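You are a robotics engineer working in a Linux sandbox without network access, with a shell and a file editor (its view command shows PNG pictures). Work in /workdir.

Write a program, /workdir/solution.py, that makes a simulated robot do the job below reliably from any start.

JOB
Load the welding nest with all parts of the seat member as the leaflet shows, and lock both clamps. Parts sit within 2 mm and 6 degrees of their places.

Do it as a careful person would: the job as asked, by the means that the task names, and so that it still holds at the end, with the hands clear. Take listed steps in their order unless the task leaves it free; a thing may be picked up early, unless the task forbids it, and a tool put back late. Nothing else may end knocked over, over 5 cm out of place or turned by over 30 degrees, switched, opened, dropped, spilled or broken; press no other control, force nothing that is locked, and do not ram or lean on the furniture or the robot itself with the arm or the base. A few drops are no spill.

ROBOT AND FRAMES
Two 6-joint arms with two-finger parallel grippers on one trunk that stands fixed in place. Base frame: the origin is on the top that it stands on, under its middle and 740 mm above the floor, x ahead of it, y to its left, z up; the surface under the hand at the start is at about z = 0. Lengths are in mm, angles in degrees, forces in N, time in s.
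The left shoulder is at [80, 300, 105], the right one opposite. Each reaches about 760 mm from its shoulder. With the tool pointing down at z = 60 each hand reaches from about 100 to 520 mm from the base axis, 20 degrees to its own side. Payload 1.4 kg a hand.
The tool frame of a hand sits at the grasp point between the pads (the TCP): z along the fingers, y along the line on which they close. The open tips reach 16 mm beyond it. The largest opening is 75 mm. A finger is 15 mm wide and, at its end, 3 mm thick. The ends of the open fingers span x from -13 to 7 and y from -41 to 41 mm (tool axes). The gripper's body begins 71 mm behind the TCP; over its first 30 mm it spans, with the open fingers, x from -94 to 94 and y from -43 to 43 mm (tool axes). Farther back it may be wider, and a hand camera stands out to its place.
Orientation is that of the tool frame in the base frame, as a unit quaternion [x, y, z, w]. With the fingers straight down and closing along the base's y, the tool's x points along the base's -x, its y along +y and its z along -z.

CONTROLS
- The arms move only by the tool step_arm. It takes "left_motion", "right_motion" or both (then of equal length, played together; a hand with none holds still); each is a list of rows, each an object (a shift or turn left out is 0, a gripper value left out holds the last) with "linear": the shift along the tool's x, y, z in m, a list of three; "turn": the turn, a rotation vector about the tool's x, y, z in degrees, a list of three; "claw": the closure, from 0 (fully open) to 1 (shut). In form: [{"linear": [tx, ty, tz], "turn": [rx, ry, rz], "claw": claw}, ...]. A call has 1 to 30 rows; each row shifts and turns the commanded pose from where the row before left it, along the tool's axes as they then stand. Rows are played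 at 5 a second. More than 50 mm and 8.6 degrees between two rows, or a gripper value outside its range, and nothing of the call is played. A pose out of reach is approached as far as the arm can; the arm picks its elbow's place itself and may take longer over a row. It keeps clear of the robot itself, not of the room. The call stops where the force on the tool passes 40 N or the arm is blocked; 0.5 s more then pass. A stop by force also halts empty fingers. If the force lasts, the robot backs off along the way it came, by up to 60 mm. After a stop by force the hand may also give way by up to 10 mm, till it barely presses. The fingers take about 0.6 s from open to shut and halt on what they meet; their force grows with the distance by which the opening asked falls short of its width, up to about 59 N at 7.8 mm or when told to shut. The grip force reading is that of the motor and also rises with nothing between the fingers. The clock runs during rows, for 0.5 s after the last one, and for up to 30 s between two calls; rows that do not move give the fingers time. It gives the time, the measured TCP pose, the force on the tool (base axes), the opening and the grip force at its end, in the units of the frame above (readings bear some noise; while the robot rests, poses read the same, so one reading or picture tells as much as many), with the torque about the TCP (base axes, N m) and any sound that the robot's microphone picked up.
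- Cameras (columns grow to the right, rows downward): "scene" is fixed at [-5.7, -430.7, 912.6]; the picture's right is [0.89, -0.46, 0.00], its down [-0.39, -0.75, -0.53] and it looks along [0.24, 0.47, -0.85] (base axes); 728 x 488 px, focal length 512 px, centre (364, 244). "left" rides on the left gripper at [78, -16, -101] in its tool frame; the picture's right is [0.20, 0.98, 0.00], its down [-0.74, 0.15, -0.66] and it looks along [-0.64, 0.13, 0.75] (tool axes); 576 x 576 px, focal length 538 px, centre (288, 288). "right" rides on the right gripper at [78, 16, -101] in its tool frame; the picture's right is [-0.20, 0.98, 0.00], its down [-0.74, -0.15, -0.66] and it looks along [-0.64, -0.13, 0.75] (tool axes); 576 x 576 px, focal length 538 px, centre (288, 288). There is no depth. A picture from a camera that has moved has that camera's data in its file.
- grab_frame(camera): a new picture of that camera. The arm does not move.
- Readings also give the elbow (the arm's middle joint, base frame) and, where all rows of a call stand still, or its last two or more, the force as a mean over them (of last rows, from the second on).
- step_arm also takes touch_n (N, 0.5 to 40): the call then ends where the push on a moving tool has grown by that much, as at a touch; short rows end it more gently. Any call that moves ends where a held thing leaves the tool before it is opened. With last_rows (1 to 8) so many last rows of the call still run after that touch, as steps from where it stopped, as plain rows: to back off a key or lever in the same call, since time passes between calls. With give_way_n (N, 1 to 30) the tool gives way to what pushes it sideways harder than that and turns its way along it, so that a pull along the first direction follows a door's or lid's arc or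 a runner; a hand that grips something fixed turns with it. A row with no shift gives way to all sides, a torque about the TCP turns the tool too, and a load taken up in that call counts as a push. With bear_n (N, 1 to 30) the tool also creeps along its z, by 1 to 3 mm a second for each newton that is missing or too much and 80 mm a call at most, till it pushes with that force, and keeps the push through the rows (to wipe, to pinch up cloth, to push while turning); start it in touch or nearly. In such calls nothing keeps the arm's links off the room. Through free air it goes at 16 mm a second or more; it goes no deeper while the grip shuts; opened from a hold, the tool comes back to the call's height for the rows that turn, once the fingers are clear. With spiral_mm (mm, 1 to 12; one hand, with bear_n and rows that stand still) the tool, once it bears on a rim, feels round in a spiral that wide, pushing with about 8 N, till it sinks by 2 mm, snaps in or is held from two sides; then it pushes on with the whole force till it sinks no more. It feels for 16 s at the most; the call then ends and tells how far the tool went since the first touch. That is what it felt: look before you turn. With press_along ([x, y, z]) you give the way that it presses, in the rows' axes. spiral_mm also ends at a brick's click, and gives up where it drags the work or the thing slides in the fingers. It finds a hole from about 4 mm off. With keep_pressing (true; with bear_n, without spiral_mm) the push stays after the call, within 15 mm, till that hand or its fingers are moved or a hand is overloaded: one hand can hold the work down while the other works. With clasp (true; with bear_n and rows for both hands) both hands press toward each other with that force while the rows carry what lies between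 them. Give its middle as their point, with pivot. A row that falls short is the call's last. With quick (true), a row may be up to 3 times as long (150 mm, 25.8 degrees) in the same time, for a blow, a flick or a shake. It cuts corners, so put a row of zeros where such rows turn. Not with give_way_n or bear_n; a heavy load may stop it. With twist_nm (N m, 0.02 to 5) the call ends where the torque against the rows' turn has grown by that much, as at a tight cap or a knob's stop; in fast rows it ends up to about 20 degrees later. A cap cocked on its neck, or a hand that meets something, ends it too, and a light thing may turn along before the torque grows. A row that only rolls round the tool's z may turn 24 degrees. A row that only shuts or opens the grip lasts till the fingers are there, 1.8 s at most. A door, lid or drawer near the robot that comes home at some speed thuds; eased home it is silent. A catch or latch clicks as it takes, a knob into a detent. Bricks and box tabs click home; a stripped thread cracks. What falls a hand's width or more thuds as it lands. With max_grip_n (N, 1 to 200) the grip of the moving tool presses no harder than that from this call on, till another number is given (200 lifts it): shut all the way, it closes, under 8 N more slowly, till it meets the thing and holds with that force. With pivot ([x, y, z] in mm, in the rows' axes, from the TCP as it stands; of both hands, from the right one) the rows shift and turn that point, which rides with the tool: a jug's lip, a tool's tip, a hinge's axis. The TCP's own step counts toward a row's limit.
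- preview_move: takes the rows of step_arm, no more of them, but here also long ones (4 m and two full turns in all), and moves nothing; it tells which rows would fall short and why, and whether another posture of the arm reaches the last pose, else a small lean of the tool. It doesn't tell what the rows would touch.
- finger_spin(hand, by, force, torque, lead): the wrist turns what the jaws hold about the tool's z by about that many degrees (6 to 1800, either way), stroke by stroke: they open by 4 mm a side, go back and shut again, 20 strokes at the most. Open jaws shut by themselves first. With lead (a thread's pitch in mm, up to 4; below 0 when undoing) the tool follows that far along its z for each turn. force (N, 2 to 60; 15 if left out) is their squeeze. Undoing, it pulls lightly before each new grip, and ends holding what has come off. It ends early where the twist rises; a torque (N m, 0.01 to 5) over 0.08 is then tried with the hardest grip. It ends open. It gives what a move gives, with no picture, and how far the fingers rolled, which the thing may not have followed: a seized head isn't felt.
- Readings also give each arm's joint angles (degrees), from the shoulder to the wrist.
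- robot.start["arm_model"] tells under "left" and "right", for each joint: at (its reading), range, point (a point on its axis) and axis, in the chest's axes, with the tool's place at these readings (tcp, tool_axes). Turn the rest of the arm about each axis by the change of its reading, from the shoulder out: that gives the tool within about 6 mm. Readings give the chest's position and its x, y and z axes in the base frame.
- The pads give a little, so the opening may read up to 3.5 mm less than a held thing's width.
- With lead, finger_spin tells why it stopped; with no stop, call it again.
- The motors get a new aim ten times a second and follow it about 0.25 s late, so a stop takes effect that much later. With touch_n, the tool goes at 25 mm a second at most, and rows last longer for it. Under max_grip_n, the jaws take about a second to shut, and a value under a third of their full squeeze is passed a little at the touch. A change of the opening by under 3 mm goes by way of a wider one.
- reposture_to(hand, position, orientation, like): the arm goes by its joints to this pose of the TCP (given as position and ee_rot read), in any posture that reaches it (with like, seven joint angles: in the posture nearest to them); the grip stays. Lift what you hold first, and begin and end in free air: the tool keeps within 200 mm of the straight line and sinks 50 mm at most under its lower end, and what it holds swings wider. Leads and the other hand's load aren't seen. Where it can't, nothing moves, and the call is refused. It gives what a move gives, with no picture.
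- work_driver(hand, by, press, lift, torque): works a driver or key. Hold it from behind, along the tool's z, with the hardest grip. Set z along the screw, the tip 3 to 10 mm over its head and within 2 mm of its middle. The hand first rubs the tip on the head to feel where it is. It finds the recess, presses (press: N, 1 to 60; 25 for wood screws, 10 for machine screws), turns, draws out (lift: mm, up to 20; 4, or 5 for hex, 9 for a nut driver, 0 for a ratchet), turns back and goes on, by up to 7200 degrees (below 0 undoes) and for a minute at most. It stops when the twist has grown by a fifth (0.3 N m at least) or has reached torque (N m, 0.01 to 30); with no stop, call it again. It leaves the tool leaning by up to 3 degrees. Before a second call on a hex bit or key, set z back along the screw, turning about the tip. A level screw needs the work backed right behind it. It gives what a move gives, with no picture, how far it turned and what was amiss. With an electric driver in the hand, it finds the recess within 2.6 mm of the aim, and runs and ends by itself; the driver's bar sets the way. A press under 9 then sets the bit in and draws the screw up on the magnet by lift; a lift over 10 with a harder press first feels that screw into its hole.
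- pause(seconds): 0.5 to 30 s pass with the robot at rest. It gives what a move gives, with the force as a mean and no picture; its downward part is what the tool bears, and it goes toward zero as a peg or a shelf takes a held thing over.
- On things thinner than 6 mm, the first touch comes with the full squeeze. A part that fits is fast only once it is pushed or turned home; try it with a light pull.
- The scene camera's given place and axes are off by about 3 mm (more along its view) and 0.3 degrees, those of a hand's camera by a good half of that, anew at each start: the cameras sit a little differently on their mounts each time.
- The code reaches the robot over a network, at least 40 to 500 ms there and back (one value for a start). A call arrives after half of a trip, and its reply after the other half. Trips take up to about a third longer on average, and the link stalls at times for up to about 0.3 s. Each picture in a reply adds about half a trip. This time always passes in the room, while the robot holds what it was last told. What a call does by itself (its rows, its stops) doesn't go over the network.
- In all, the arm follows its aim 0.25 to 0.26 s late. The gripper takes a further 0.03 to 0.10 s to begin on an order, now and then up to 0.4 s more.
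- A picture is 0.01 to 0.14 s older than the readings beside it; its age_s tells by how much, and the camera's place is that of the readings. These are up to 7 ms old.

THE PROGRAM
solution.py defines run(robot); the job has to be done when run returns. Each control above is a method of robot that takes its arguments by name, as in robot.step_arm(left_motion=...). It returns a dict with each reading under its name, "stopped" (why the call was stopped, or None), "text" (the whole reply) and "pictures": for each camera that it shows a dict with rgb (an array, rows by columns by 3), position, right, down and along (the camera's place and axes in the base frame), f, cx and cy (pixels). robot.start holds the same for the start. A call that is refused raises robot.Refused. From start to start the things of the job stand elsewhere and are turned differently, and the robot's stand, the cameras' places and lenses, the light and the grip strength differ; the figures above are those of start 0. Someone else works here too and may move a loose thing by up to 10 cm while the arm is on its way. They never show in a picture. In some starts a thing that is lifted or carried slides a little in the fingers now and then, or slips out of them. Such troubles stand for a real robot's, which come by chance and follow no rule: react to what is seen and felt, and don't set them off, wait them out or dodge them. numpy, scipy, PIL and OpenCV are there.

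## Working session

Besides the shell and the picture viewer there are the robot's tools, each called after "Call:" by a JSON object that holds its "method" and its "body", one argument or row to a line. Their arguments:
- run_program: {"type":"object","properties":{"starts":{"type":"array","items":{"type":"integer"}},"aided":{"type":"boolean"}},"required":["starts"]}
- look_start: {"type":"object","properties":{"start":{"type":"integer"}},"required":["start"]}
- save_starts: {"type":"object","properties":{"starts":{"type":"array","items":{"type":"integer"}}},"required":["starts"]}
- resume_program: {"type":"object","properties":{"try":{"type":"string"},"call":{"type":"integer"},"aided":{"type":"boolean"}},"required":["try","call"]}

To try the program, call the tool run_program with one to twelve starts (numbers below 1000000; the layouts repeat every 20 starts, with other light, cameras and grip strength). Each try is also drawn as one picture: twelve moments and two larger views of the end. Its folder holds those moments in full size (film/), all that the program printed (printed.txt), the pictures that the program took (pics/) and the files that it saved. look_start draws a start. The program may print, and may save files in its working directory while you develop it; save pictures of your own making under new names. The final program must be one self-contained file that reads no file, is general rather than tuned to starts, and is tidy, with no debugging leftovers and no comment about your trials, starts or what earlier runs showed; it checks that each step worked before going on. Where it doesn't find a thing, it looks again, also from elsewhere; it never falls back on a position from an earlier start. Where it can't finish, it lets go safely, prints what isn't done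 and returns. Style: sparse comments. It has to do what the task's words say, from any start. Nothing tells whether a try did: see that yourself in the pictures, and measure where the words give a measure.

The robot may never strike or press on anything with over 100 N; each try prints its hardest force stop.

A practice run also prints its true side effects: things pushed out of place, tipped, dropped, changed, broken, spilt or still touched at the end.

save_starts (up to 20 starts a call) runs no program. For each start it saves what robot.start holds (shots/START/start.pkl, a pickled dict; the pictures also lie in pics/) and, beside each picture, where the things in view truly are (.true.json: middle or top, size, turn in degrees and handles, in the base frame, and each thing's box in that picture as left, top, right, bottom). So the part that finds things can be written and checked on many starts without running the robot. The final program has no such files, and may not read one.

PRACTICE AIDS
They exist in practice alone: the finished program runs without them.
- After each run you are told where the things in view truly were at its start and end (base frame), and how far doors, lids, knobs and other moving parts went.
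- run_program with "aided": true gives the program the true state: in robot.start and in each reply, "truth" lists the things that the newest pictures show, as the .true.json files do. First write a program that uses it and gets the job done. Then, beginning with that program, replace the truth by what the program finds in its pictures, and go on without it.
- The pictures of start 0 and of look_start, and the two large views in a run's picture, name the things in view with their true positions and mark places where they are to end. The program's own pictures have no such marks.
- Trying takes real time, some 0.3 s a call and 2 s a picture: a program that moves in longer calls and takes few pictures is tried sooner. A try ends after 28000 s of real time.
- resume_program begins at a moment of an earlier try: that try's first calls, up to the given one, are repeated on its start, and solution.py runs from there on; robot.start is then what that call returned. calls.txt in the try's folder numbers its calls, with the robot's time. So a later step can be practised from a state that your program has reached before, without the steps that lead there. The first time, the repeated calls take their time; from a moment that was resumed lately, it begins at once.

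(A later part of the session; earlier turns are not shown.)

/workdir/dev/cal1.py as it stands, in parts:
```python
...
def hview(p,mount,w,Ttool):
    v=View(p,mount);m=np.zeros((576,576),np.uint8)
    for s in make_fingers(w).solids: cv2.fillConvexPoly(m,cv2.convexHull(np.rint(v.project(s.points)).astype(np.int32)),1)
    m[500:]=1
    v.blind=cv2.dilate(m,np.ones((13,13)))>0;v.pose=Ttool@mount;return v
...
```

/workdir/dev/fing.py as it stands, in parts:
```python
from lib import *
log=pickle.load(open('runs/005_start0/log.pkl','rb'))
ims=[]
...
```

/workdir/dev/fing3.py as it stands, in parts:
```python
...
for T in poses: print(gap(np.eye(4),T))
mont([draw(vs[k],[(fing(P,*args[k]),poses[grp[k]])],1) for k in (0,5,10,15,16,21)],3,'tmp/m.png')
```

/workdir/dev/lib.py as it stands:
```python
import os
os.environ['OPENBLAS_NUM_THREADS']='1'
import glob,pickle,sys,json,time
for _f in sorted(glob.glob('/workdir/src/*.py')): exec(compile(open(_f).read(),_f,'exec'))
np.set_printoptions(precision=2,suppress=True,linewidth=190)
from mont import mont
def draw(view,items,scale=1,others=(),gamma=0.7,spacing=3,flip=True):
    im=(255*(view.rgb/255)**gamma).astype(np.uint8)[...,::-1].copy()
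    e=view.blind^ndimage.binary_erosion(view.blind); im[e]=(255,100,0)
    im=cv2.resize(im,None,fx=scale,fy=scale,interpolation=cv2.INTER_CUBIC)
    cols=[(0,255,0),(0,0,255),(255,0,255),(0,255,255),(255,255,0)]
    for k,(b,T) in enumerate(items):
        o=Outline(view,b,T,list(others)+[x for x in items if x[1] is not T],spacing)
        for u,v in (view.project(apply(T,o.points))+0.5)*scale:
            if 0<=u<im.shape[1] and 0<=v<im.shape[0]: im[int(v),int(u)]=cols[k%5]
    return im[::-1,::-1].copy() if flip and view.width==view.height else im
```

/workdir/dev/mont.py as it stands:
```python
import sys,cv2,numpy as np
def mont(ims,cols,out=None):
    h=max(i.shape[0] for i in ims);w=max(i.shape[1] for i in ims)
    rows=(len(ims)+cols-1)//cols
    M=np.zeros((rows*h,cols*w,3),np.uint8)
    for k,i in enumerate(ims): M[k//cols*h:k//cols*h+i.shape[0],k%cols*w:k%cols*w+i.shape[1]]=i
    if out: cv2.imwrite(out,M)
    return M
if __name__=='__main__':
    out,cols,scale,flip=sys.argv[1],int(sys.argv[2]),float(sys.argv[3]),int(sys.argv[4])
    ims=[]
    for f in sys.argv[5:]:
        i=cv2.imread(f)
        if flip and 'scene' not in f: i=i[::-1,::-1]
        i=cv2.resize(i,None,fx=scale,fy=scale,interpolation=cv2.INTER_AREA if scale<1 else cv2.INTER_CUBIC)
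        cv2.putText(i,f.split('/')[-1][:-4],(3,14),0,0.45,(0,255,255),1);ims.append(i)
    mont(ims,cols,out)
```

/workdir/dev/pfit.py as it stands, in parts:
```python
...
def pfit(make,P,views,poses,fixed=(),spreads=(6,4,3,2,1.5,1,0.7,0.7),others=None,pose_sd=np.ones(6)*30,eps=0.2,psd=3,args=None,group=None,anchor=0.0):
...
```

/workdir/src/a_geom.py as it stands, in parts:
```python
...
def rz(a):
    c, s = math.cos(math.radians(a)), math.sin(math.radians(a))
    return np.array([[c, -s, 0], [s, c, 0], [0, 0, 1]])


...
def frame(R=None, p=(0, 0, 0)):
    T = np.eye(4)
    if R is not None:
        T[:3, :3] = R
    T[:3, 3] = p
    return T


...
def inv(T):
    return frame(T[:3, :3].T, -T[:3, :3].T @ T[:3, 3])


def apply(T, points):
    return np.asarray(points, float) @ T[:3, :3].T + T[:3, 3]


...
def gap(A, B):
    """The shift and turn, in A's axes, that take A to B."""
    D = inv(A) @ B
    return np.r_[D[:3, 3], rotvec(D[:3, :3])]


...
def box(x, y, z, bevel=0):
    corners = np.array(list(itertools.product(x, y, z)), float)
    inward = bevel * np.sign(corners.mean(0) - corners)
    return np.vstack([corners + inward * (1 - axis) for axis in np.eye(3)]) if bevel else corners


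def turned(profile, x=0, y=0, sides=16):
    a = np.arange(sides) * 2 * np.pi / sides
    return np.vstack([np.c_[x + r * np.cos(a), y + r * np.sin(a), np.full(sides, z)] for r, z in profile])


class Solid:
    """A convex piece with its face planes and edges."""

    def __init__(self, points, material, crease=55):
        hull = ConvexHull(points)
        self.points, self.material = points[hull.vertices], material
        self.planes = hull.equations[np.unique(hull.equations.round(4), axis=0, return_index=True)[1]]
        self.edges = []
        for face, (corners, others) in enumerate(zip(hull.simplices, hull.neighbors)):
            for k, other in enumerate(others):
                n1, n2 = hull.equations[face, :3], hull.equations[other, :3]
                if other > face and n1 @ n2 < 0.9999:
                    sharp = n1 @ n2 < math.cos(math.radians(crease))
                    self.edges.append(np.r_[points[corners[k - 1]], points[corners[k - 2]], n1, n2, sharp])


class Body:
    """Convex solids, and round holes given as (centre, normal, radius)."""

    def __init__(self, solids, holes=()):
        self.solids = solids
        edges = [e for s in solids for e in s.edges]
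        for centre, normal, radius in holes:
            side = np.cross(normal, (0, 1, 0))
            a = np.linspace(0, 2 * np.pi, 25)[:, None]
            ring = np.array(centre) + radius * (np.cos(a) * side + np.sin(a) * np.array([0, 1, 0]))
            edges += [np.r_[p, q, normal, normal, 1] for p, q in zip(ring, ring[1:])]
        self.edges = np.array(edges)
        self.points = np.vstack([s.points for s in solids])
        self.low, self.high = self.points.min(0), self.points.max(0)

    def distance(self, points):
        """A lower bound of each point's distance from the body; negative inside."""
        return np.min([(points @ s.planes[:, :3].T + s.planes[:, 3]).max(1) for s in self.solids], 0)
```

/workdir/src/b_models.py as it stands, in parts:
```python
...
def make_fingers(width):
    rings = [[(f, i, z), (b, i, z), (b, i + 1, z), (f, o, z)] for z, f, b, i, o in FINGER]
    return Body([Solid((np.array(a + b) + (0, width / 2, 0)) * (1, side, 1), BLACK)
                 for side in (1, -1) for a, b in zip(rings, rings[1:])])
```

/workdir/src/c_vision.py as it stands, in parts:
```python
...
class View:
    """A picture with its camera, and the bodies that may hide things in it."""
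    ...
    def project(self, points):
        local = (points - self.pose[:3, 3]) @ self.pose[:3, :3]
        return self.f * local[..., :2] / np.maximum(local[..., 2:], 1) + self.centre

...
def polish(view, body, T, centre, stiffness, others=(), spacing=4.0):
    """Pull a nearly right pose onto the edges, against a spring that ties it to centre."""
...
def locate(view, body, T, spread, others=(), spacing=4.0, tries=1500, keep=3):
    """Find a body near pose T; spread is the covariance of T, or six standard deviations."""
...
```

```bash
cd /workdir; cat solution.py; ls runs/005_start0 runs/005_start0/pics; cat shots/0/pics/*scene*.true.json 2>/dev/null | head -c 3500; ls shots/0 shots/0/pics
```

```text
import sys,pickle; sys.path.insert(0,'/workdir/dev')
from kin import *
def run(robot):
    log=[]
    tr=robot.start.get('truth') or [{'name':'red nest clamp','pivot':[387,254,93]}]
    n=np.array([t for t in tr if t['name']=='red nest clamp'][0]['pivot'])-[72,54,93]
    def rec(a,tag,pic=True):
        p=a.look() if pic else None
        log.append(dict(tag=tag,h=a.h,pic=p,cmd=ik(a.h,a.cmd),r={k:v for k,v in a.r.items() if k not in('pictures','truth')},nest=n))
    def scene():
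        g=robot.grab_frame(camera='scene');log.append(dict(tag='scene',pic=g['pictures']['scene'],truth=g.get('truth'),q={h:A[h].q() for h in A}))
    A={h:JArm(robot,h) for h in('left','right')}
    S={'left':1,'right':-1}
    def high(a,az): return np.r_[az,ik('left',tool([330,300,280],0,32))[1:]]
    for h,a in A.items():
        a.goq(high(a,a.q()[0]));a.goq(high(a,S[h]*100))
    scene()
    h='left' if n[1]>=0 else 'right';a=A[h];s=S[h]
    a.goq(high(a,s*50),still=2)
    for c in(0,.4,.75,1): a.goq(high(a,s*50),claw=c,still=2);rec(a,'finger')
    az=np.degrees(np.arctan2(*(n-BASE[h])[1::-1]))
    a.goq(high(a,az),claw=0)
    a.goq(ik(h,tool(n+[-60,0,200],az,20)))
    rng=np.random.default_rng(1)
    for k in range(22):
        while True:
            yaw=-s*rng.uniform(0,110);d=rng.uniform(-20,90)
            p=n+[0,0,rng.uniform(120,170)]-rz(yaw)@[d,rng.uniform(-20,20),0];p[0]=min(p[0],n[0]-10-60*max(0,np.cos(np.radians(yaw))))
            T=tool(p,yaw,rng.uniform(-5,12))
            if margin(h,T)>2:break
        a.goq(ik(h,T),still=2);rec(a,'nest')
    q0=ik(h,tool(n+[-5,s*60,125],-s*90,0))
    a.goq(q0,still=2);rec(a,'step')
    for j in range(6):
        amp=[.8,2.5,2.5,2.5,2.5,2.5][j]
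        for k,x in enumerate([.25,.5,.75,1,.5,0,-.25,-.5,-.6,-.7,-.8,-.9,-1,0]):
            q=q0.copy();q[j]+=amp*x;a.goq(q);rec(a,f'step{j}',k in(3,6,12))
    a.goq(ik(h,tool(n+[-60,0,200],az,20)))
    for h,a in A.items():
        a.goq(high(a,a.q()[0]));a.goq(high(a,S[h]*140))
    scene()
    pickle.dump(log,open('log.pkl','wb'))
runs/005_start0:
calls.txt
film
film.png
log.pkl
pics
printed.txt
solution.py

runs/005_start0/pics:
000_left.json
000_left.png
000_right.json
000_right.png
000_scene.json
000_scene.png
005_left.json
005_left.png
007_left.json
007_left.png
013_left.json
013_left.png
016_left.json
016_left.png
018_left.json
018_left.png
020_left.json
020_left.png
023_left.json
023_left.png
025_left.json
025_left.png
027_left.json
027_left.png
030_left.json
030_left.png
032_left.json
032_left.png
034_left.json
034_left.png
037_left.json
037_left.png
040_left.json
040_left.png
043_left.json
043_left.png
045_left.json
045_left.png
048_left.json
048_left.png
050_left.json
050_left.png
053_left.json
053_left.png
055_left.json
055_left.png
057_left.json
057_left.png
065_right.json
065_right.png
067_right.json
067_right.png
073_right.json
073_right.png
075_right.json
075_right.png
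077_right.json
077_right.png
081_right.json
081_right.png
084_right.json
084_right.png
086_right.json
086_right.png
088_right.json
088_right.png
091_right.json
091_right.png
093_right.json
093_right.png
097_right.json
097_right.png
102_scene.json
102_scene.png
{"time_s": 0.0, "things": [{"name": "narrow channel", "centre": [132.0, 75.0, 9.0], "size": [220.0, 44.0, 18.0], "yaw": -68.0, "tilt": 0, "foot_top_z": [0.0, 18.0], "box": [260, 228, 354, 308]}, {"name": "short stiffener", "centre": [441.0, 422.0, 16.0], "size": [88.0, 34.0, 32.0], "yaw": -177.0, "tilt": 0, "foot_top_z": [0.0, 32.0], "box": [343, 96, 381, 122]}, {"name": "flanged pressing", "centre": [260.0, 389.0, 18.0], "size": [220.0, 86.0, 36.0], "yaw": -70.0, "tilt": 0, "foot_top_z": [0.0, 37.0], "box": [261, 107, 347, 180]}, {"name": "seat bracket", "centre": [503.0, 207.0, 15.0], "size": [88.0, 36.0, 30.0], "yaw": 16.0, "tilt": 0, "foot_top_z": [0.0, 30.0], "box": [412, 140, 448, 175]}, {"name": "seat bracket", "centre": [230.0, -145.0, 15.0], "size": [88.0, 36.0, 30.0], "yaw": 81.0, "tilt": 0, "foot_top_z": [0.0, 30.0], "box": [385, 309, 415, 363]}, {"name": "yellow weld nut", "centre": [199.0, -319.0, 5.0], "size": [22.0, 19.0, 10.0], "yaw": 26.0, "tilt": 0, "foot_top_z": [0.0, 10.0], "box": [430, 424, 443, 438]}, {"name": "yellow weld nut", "centre": [306.0, -106.0, 5.0], "size": [22.0, 19.0, 10.0], "yaw": 12.0, "tilt": 0, "foot_top_z": [0.0, 10.0], "box": [420, 298, 432, 310]}, {"name": "yellow weld nut", "centre": [506.0, 52.0, 5.0], "size": [22.0, 19.0, 10.0], "yaw": -76.0, "tilt": 0, "foot_top_z": [0.0, 10.0], "box": [462, 202, 472, 212]}, {"name": "yellow weld nut", "centre": [60.0, -113.0, 5.0], "size": [22.0, 19.0, 10.0], "yaw": 172.0, "tilt": 0, "foot_top_z": [0.0, 10.0], "box": [306, 357, 318, 370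]}, {"name": "red nest clamp", "centre": [417.0, 154.0, 106.0], "handles": [[451.0, 154.0, 83.0]], "moves": "turns", "axis": [0.0, 1.0, 0.0], "pivot": [387.0, 154.0, 93.0], "now": 98.0, "shut_open": [-3.0, 98.0], "box": [394, 137, 436, 171]}, {"name": "orange nest clamp", "centre": [417.0, 46.0, 106.0], "handles": [[451.0, 46.0, 83.0]], "moves": "turns", "axis": [0.0, 1.0, 0.0], "pivot": [387.0, 46.0, 93.0], "now": 98.0, "shut_open": [-3.0, 98.0], "box": [422, 175, 464, 209]}, {"name": "leaflet", "centre": [696.0, 137.0, 133.0], "size": [420.0, 193.0, 265.0], "yaw": -89.0, "tilt": 0, "foot_top_z": [0.0, 265.0], "box": [431, 0, 650, 234]}]}shots/0:
pics
start.pkl

shots/0/pics:
000_left.json
000_left.png
000_left.true.json
000_right.json
000_right.png
000_right.true.json
000_scene.json
000_scene.png
000_scene.true.json
```

View /workdir/start0/pics/000_scene.png

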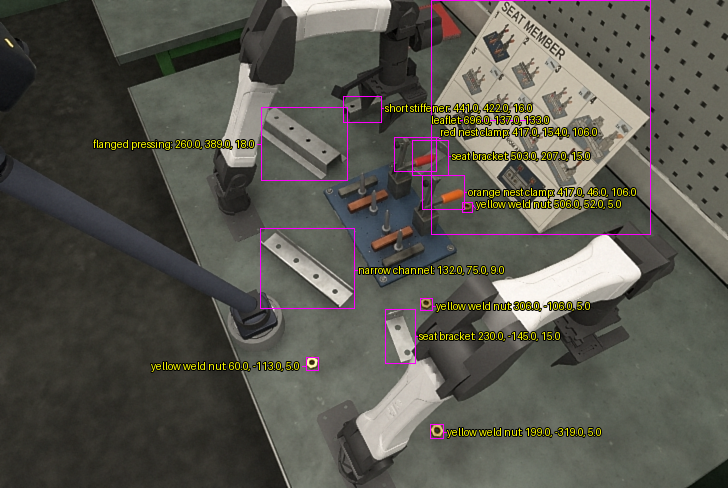

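```bash
cd /workdir; cat > dev/show5.py <<'E'
from lib import *
log=pickle.load(open('runs/005_start0/log.pkl','rb'))
ims=[]
for i in [int(x) for x in sys.argv[1:]]:
    im=(255*(log[i][1]['rgb']/255)**0.8).astype(np.uint8)[::-1,::-1,::-1].copy()
    cv2.putText(im,str(i),(3,20),0,0.7,(0,255,255),2);ims.append(im)
mont(ims,3,'tmp/m.png')
E
python3 dev/show5.py 13 14 15 16 18 20 26 27 32; grep -n "" runs/005_start0/printed.txt | tail -5 | cut -c1-300
```

```text
46:t 101.2 cmd [ 250. -100.  140.] err [-2.1  2.7 -0.1] [ 1.51 -0.32 -1.69] dq [-0.02 -1.07  1.03 -1.37  0.8   1.68] F [-3.2, -4.1, -2.0] w 75.0 None
47:t 104.0 cmd [170.  20. 110.] err [-4.3 -8.9  2.5] [-0.63  1.12 -1.06] dq [-0.27 -1.27  1.18  1.    0.9   0.93] F [-1.8, -6.8, -3.5] w 75.0 None
48:t 107.2 cmd [ 300. -200.  160.] err [ 0.7  1.2 -7.5] [0.15 0.75 1.43] dq [ 0.11  0.47  1.29 -1.26  0.5  -1.29] F [-1.5, -0.8, -3.0] w 75.0 None
49:t 109.6 cmd [ 300. -450.  150.] err [-5.3  3.5 -0.7] [0.21 0.77 1.4 ] dq [ 0.34 -0.7   1.17  0.33 -0.2  -1.06] F [-3.8, 2.5, -3.2] w 75.0 None
50:t 112.0 cmd [  60. -550.  150.] err [1.3 9.9 0.6] [0.81 0.49 0.4 ] dq [ 0.6  -1.44  1.55  0.69 -0.5   0.2 ] F [0.1, 3.6, -2.8] w 75.0 None
```

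View /workdir/tmp/m.png

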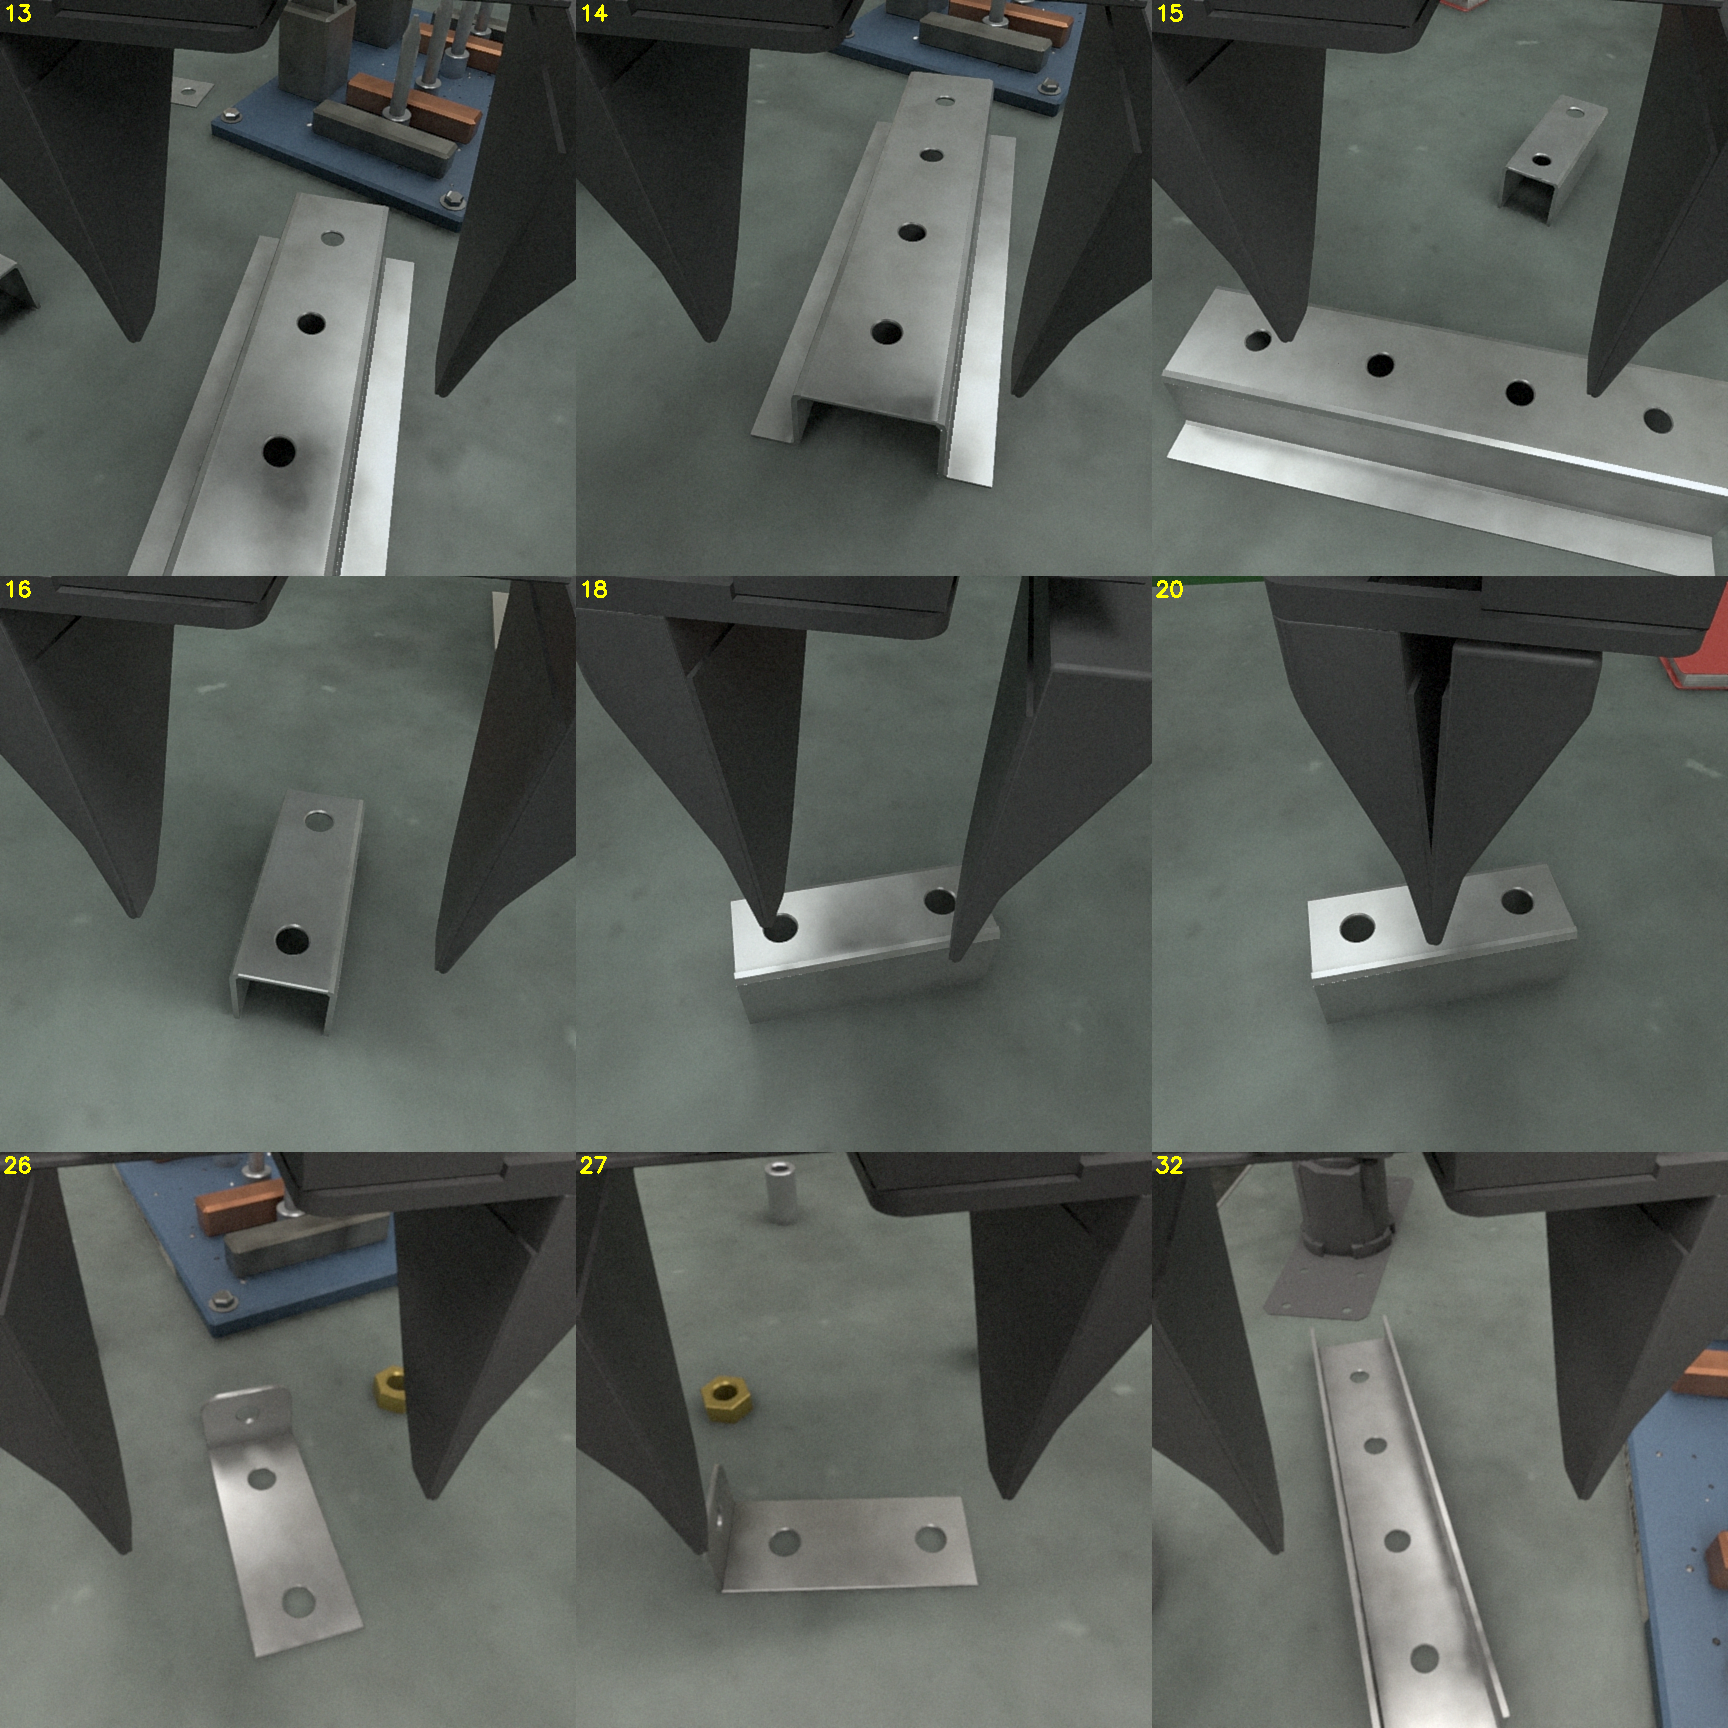

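```bash
cd /workdir; python3 - <<'E'
import re
s=open('src/a_geom.py').read()
old=s[s.index('class Solid:'):]
new='''class Solid:
    """A convex piece with its face planes and edges (both ends, both faces' normals)."""

    def __init__(self, points, material):
        points = np.asarray(points, float)
        hull = ConvexHull(points)
        self.points, self.material = points[hull.vertices], material
        self.planes = hull.equations[np.unique(hull.equations.round(4), axis=0, return_index=True)[1]]
        self.edges = []
        for face, (corners, others) in enumerate(zip(hull.simplices, hull.neighbors)):
            for k, other in enumerate(others):
                n1, n2 = hull.equations[face, :3], hull.equations[other, :3]
                if other > face and n1 @ n2 < 0.9999:
                    self.edges.append((points[corners[k - 1]], points[corners[k - 2]], n1, n2))


class Body:
    """Convex solids, and round holes given as (centre, normal, radius)."""

    def __init__(self, solids, holes=(), crease=55):
        self.solids = solids
        shared = {}
        for solid in solids:
            for p, q, *normals in solid.edges:
                shared.setdefault(tuple(sorted([tuple(p.round(3)), tuple(q.round(3))])), []).extend(normals)
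        edges = []
        for (p, q), normals in shared.items():
            outer = [n for n in normals if all(n @ m > -0.9999 for m in normals)]
            if len(outer) >= 2 and outer[0] @ outer[1] < 0.9999:
                edges.append(np.r_[p, q, outer[0], outer[1], outer[0] @ outer[1] < math.cos(math.radians(crease))])
        for centre, normal, radius in holes:
            side = np.cross(normal, (0, 1, 0))
            a = np.linspace(0, 2 * np.pi, 25)[:, None]
            ring = np.array(centre) + radius * (np.cos(a) * side + np.sin(a) * np.array([0, 1, 0]))
            edges += [np.r_[p, q, normal, normal, 1] for p, q in zip(ring, ring[1:])]
        self.edges = np.array(edges)
        self.points = np.vstack([s.points for s in solids])
        self.low, self.high = self.points.min(0), self.points.max(0)

    def distance(self, points):
        """A lower bound of each point's distance from the body; negative inside."""
        return np.min([(points @ s.planes[:, :3].T + s.planes[:, 3]).max(1) for s in self.solids], 0)
'''
open('src/a_geom.py','w').write(s.replace(old,new))
E
cat > dev/partfit.py <<'E'
from lib import *
from pfit import pfit
from cal1 import hview
def pressed(sections,length):
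    rings=[[(x,s*y,z) for x in(-length/2,length/2) for y,z in(sec[:2],sec[2:])] for s in(-1,1) for sec in sections[::s]]
    return [Solid(a+b,STEEL) for a,b in zip(rings,rings[1:])]
UP=(0,0,1)
def hat(p):
    g=type('g',(),p);k=g.t*0.414
    return Body(pressed([(g.w-g.c,g.h,g.w-g.c-k,g.h-g.t),(g.w,g.h-g.c,g.w-g.t,g.h-g.c-k),(g.w,g.t+g.c2,g.w-g.t,g.t+g.c2-k),(g.w+g.c2,g.t,g.w+g.c2-k,0),(g.f,g.t,g.f,0)],g.L),[((x,0,g.h),UP,g.r) for x in(-g.p2,-g.p1,g.p1,g.p2)],40)
def stiff(p):
    g=type('g',(),p);k=g.t*0.414
    return Body(pressed([(g.w-g.c,g.h,g.w-g.c-k,g.h-g.t),(g.w,g.h-g.c,g.w-g.t,g.h-g.c-k),(g.w,0,g.w-g.t,0)],g.L),[((x,0,g.h),UP,g.r) for x in(-g.p1,g.p1)],40)
def chan(p):
    g=type('g',(),p);k=g.t*0.414
    return Body(pressed([(g.w-g.c,0,g.w-g.c-k,g.t),(g.w,g.c,g.w-g.t,g.c+k),(g.w,g.h,g.w-g.t,g.h)],g.L),[((x,0,g.t),UP,g.r) for x in(-g.p2,-g.p1,g.p1,g.p2)],40)
def brk(p):
    g=type('g',(),p)
    a=np.radians([0,30,60,90]);tab=[(g.w,0)]+list(zip(g.w-g.R+g.R*np.cos(a),g.h-g.R+g.R*np.sin(a)))
    return Body([Solid(box((g.x0,g.x1),(-g.w,g.w),(0,g.t)),STEEL),Solid([(x,s*y,z) for x in(g.x1-g.t2,g.x1) for s in(-1,1) for y,z in tab],STEEL)],
       [((x,0,g.t),UP,g.r) for x in(-g.p1,g.p1)]+[((g.x1,0,g.hz),(1,0,0),g.r2),((g.x1-g.t2,0,g.hz),(-1,0,0),g.r2)],40)
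def tube(p):
    g=type('g',(),p);return Body([Solid(turned([(g.R,0),(g.R,g.h)],sides=24),STEEL)],[((0,0,g.h),UP,g.r)])
def nut(p):
    g=type('g',(),p);return Body([Solid(turned([(g.R,0),(g.R,g.h)],sides=6),YELLOW)],[((0,0,g.h),UP,g.r)])
log=pickle.load(open('runs/005_start0/log.pkl','rb'))
MT={}
for h,i in(('left',16),('right',27)):
    v=View(log[i][1],MOUNTS[h]);v.blind[400:]=True
    MT[h]=inv(locate(v,make_fingers(75),np.eye(4),[1.5,1.5,1.5,.1,.1,.1]).pose)@MOUNTS[h]
def V(i):
    h,p,r=log[i];return hview(p,MT[h],r[h+'_width'],frame(Rotation.from_quat(r[h+'_ee_rot']).as_matrix(),r[h+'_position']))
if __name__=='__main__':
  jobs=dict(hat=(hat,dict(t=1.5,w=25,c=2.5,h=36.5,c2=1,f=43,L=220,r=5.7,p1=28,p2=80),('p2','c2'),[13,14,15],frame(rz(-70),(260,389,0))),
   stiff=(stiff,dict(t=2,w=17,c=2.5,h=32,L=88,r=5.7,p1=28),('p1',),[15,16,17,18,20],frame(rz(-177),(441,422,0))),
   chan=(chan,dict(t=1.5,w=22,c=2.5,h=18,L=220,r=5.7,p1=28,p2=80),('p2','p1','L','h'),[32],frame(rz(-68),(132,75,0))),
   brk=(brk,dict(t=2,t2=2,w=18,R=6,h=30,x0=-40,x1=48,r=5.7,p1=26,hz=18,r2=4.5),('p1',),[26,27],frame(rz(81),(230,-149,0))))
  ims=[]
  for k in sys.argv[1:]:
    make,P,fx,idx,T=jobs[k];vs=[V(i) for i in idx];B=make(P)
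    fs=[locate(v,B,T,[6,6,5,2,2,2],tries=4000) for v in vs];print(k,[round(f.score,2) for f in fs])
    P,poses=pfit(make,P,vs,[f.pose for f in fs],fx,spreads=(3,2,1.5,1,1,.7,.7),pose_sd=np.array([10,10,10,2,2,2]),psd=1)
    B=make(P)
    for v,X in zip(vs,poses): print(gap(T,X),polish(v,B,X,X,np.eye(6)).score)
    for v,X in list(zip(vs,poses))[-3:]:
        im=draw(v,[(B,X)],2,flip=False);c=(v.project(apply(X,B.points)).mean(0)*2).astype(int).clip(300,852)
        ims.append(im[c[1]-300:c[1]+300,c[0]-300:c[0]+300][::-1,::-1])
  mont(ims,3,'tmp/m.png')
E
time python3 dev/partfit.py hat stiff chan brk
```

```text
hat [0.79, 0.71, 0.73]
3 [0.9  1.35]; 2 [0.88 1.01]; 1.5 [0.86 0.96]; 1 [0.8  0.84]; 1 [0.8  0.77]; 0.7 [0.73 0.66]; 0.7 [0.74 0.63]; 
t=0.17, w=24.80, c=2.19, h=34.19, c2=1.00, f=43.14, L=220.36, r=5.17, p1=28.06, p2=80.00
[-3.17  0.88  2.69  1.74  0.55 -0.66] 0.7803165960677262
[-5.81 -1.4   2.15  1.13  1.07 -0.54] 0.709796431315816
[-1.96 -0.64  2.98 -3.2   0.4  -0.85] 0.7610132235265705
stiff [0.64, 0.64, 0.72, 0.65, 0.64]
3 [0.84 1.33]; 2 [0.82 1.  ]; 1.5 [0.81 0.91]; 1 [0.78 0.69]; 1 [0.78 0.64]; 0.7 [0.74 0.57]; 0.7 [0.74 0.55]; 
t=2.15, w=17.05, c=1.56, h=29.02, L=87.59, r=5.49, p1=28.00
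[ 1.66  1.73  5.5  -0.05  0.31 -0.9 ] 0.6953051897782592
[ 0.29 -0.51  4.11 -0.37 -0.38 -0.96] 0.7383538969913842
[ 0.2  -2.22  3.35  0.99  0.83 -0.26] 0.7657669668395748
[ 0.3  -2.32  3.26  0.95  0.34  0.06] 0.7335062921255096
[ 0.29 -2.26  3.45  0.81  0.96 -0.32] 0.7355185246418994
chan [0.72]
3 [0.9 1.6]; 2 [0.89 1.06]; 1.5 [0.87 1.  ]; 1 [0.79 0.88]; 1 [0.82 0.77]; 0.7 [0.84 0.6 ]; 0.7 [0.84 0.57]; 
t=0.24, w=21.88, c=0.40, h=18.00, L=220.00, r=5.30, p1=28.00, p2=80.00
[-2.53 -1.87  6.14  2.26  0.82  1.51] 0.8648386777425295
brk [0.78, 0.75]
3 [0.87 1.  ]; 2 [0.86 0.61]; 1.5 [0.85 0.47]; 1 [0.84 0.41]; 1 [0.83 0.4 ]; 0.7 [0.82 0.36]; 0.7 [0.82 0.37]; 
t=0.07, t2=1.96, w=17.87, R=7.32, h=28.61, x0=-39.67, x1=47.64, r=5.53, p1=26.00, hz=17.16, r2=4.98
[ 2.15  1.29  1.26  1.55 -1.1   1.45] 0.797897100603043
[ 0.81  0.6   2.71 -0.18 -0.52  0.92] 0.8019826514345434
real	0m6.887s
user	0m6.565s
sys	0m0.292s
```

View /workdir/tmp/m.png

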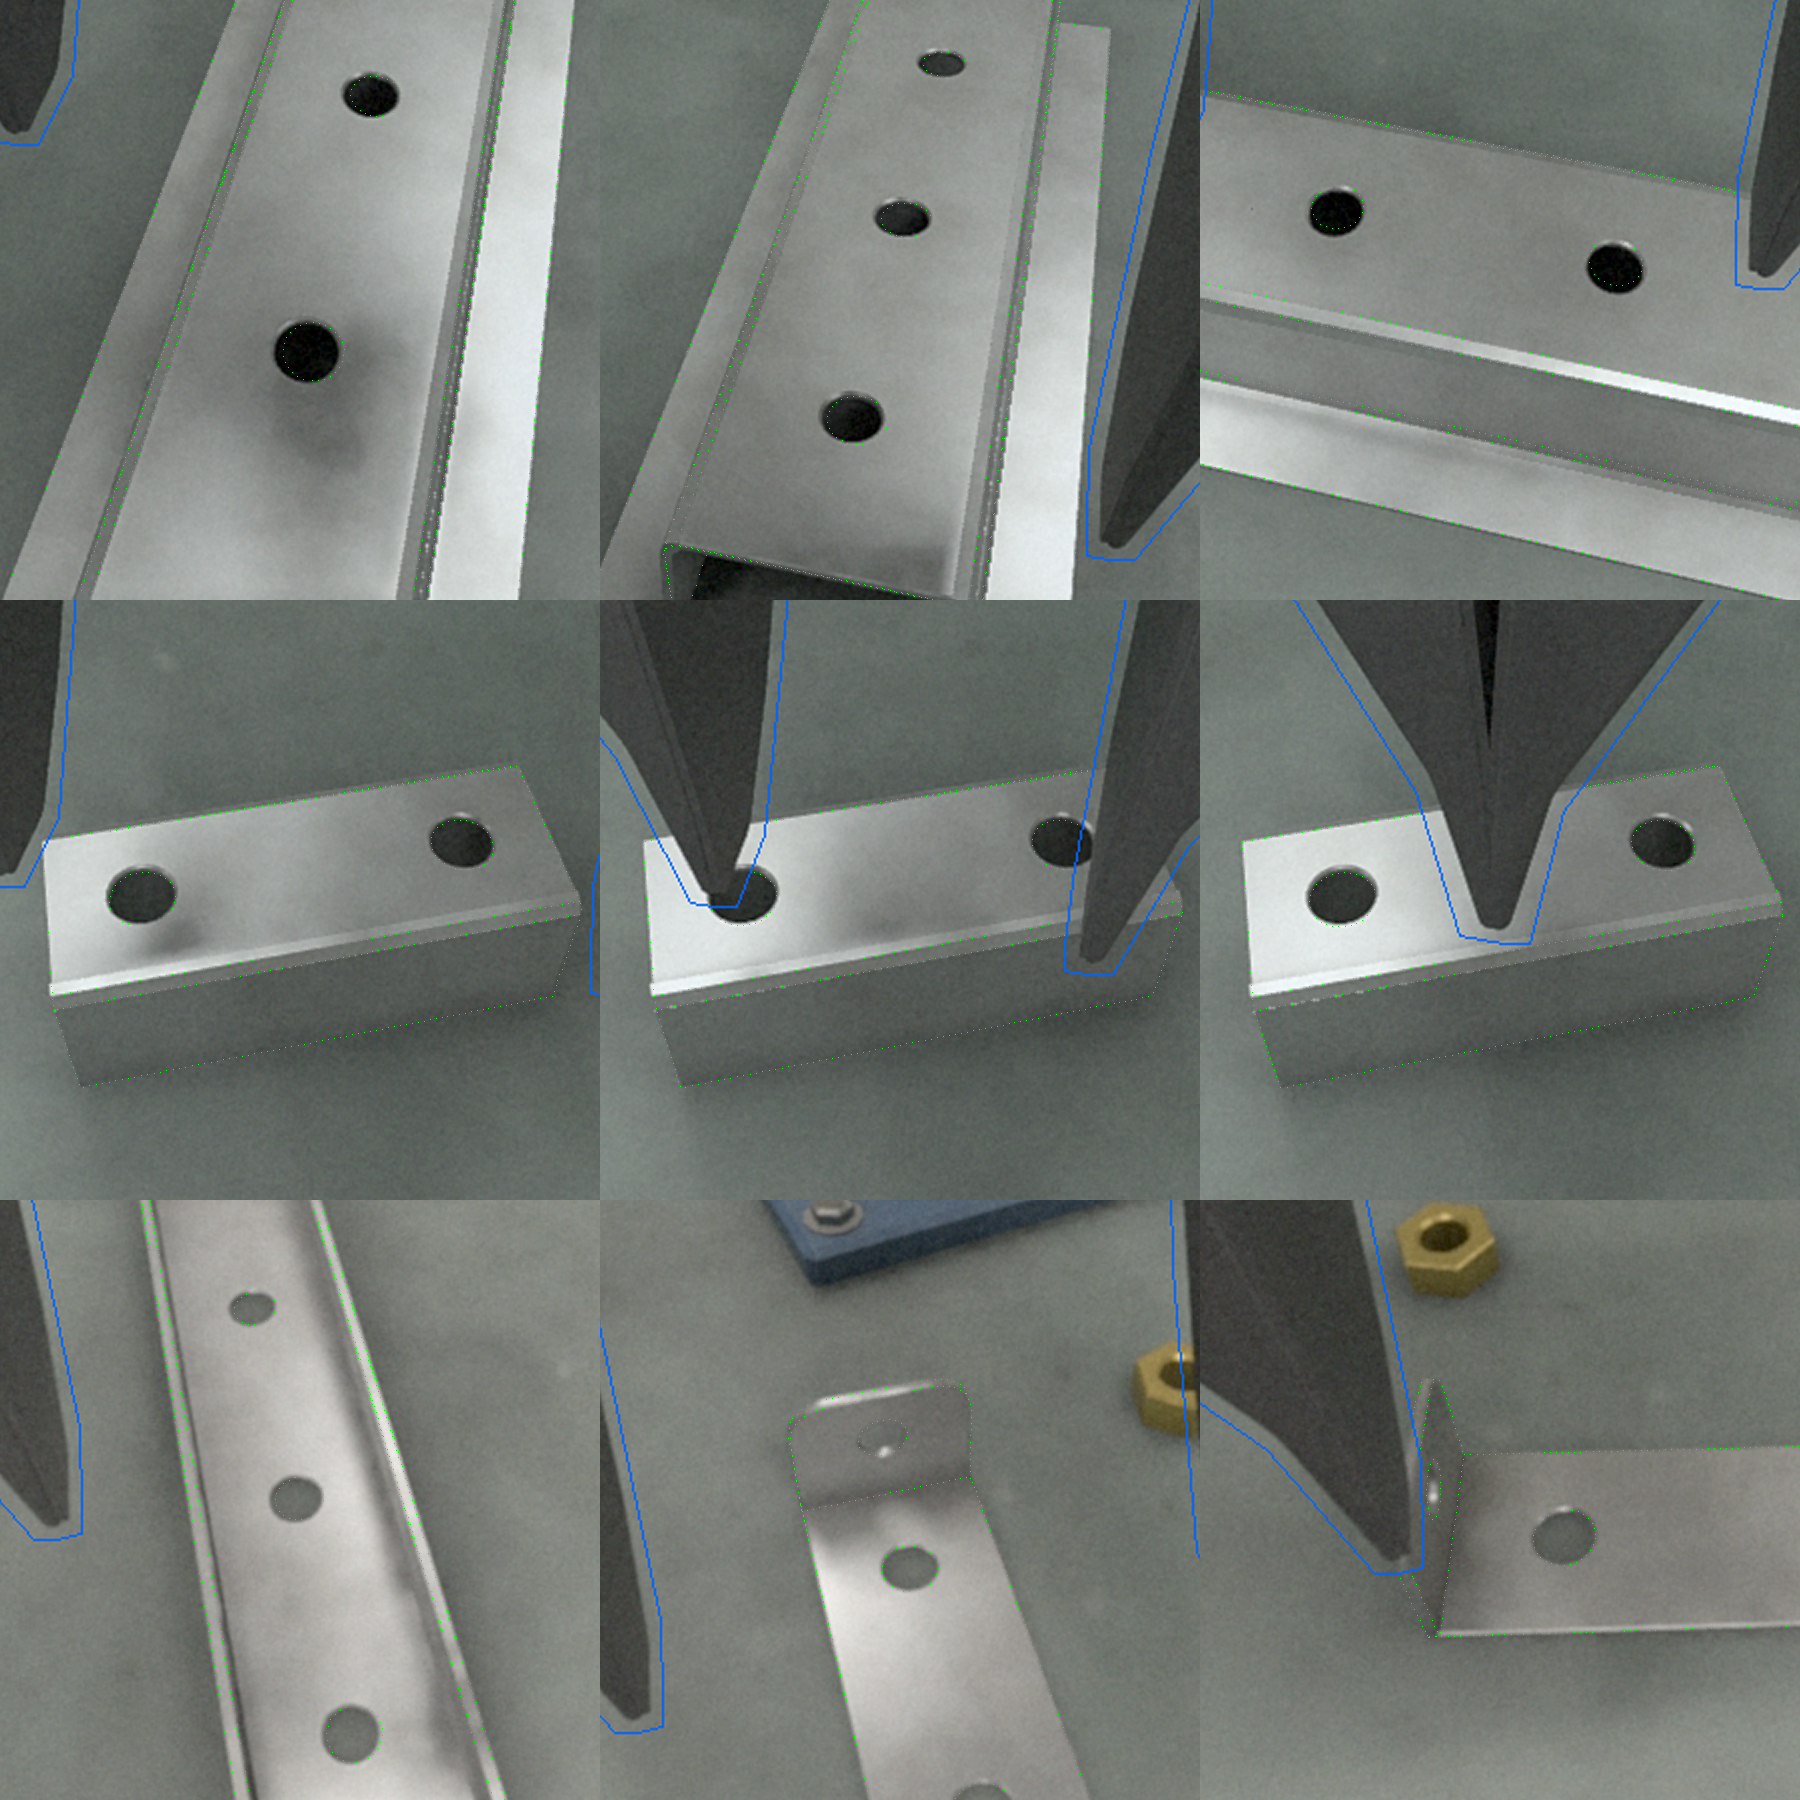

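```bash
cd /workdir; cat > dev/zoom5.py <<'E'
from lib import *
log=pickle.load(open('runs/005_start0/log.pkl','rb'))
ims=[]
for i,x,y in [(16,280,400),(14,235,410),(14,360,440),(32,240,500),(32,200,220),(20,200,380)]:
    im=(255*(log[i][1]['rgb']/255)**0.7).astype(np.uint8)[::-1,::-1,::-1][y-75:y+75,x-75:x+75]
    ims.append(cv2.resize(im,None,fx=4,fy=4,interpolation=cv2.INTER_CUBIC))
mont(ims,3,'tmp/m.png')
E
python3 dev/zoom5.py
```

```text
(no output)
```

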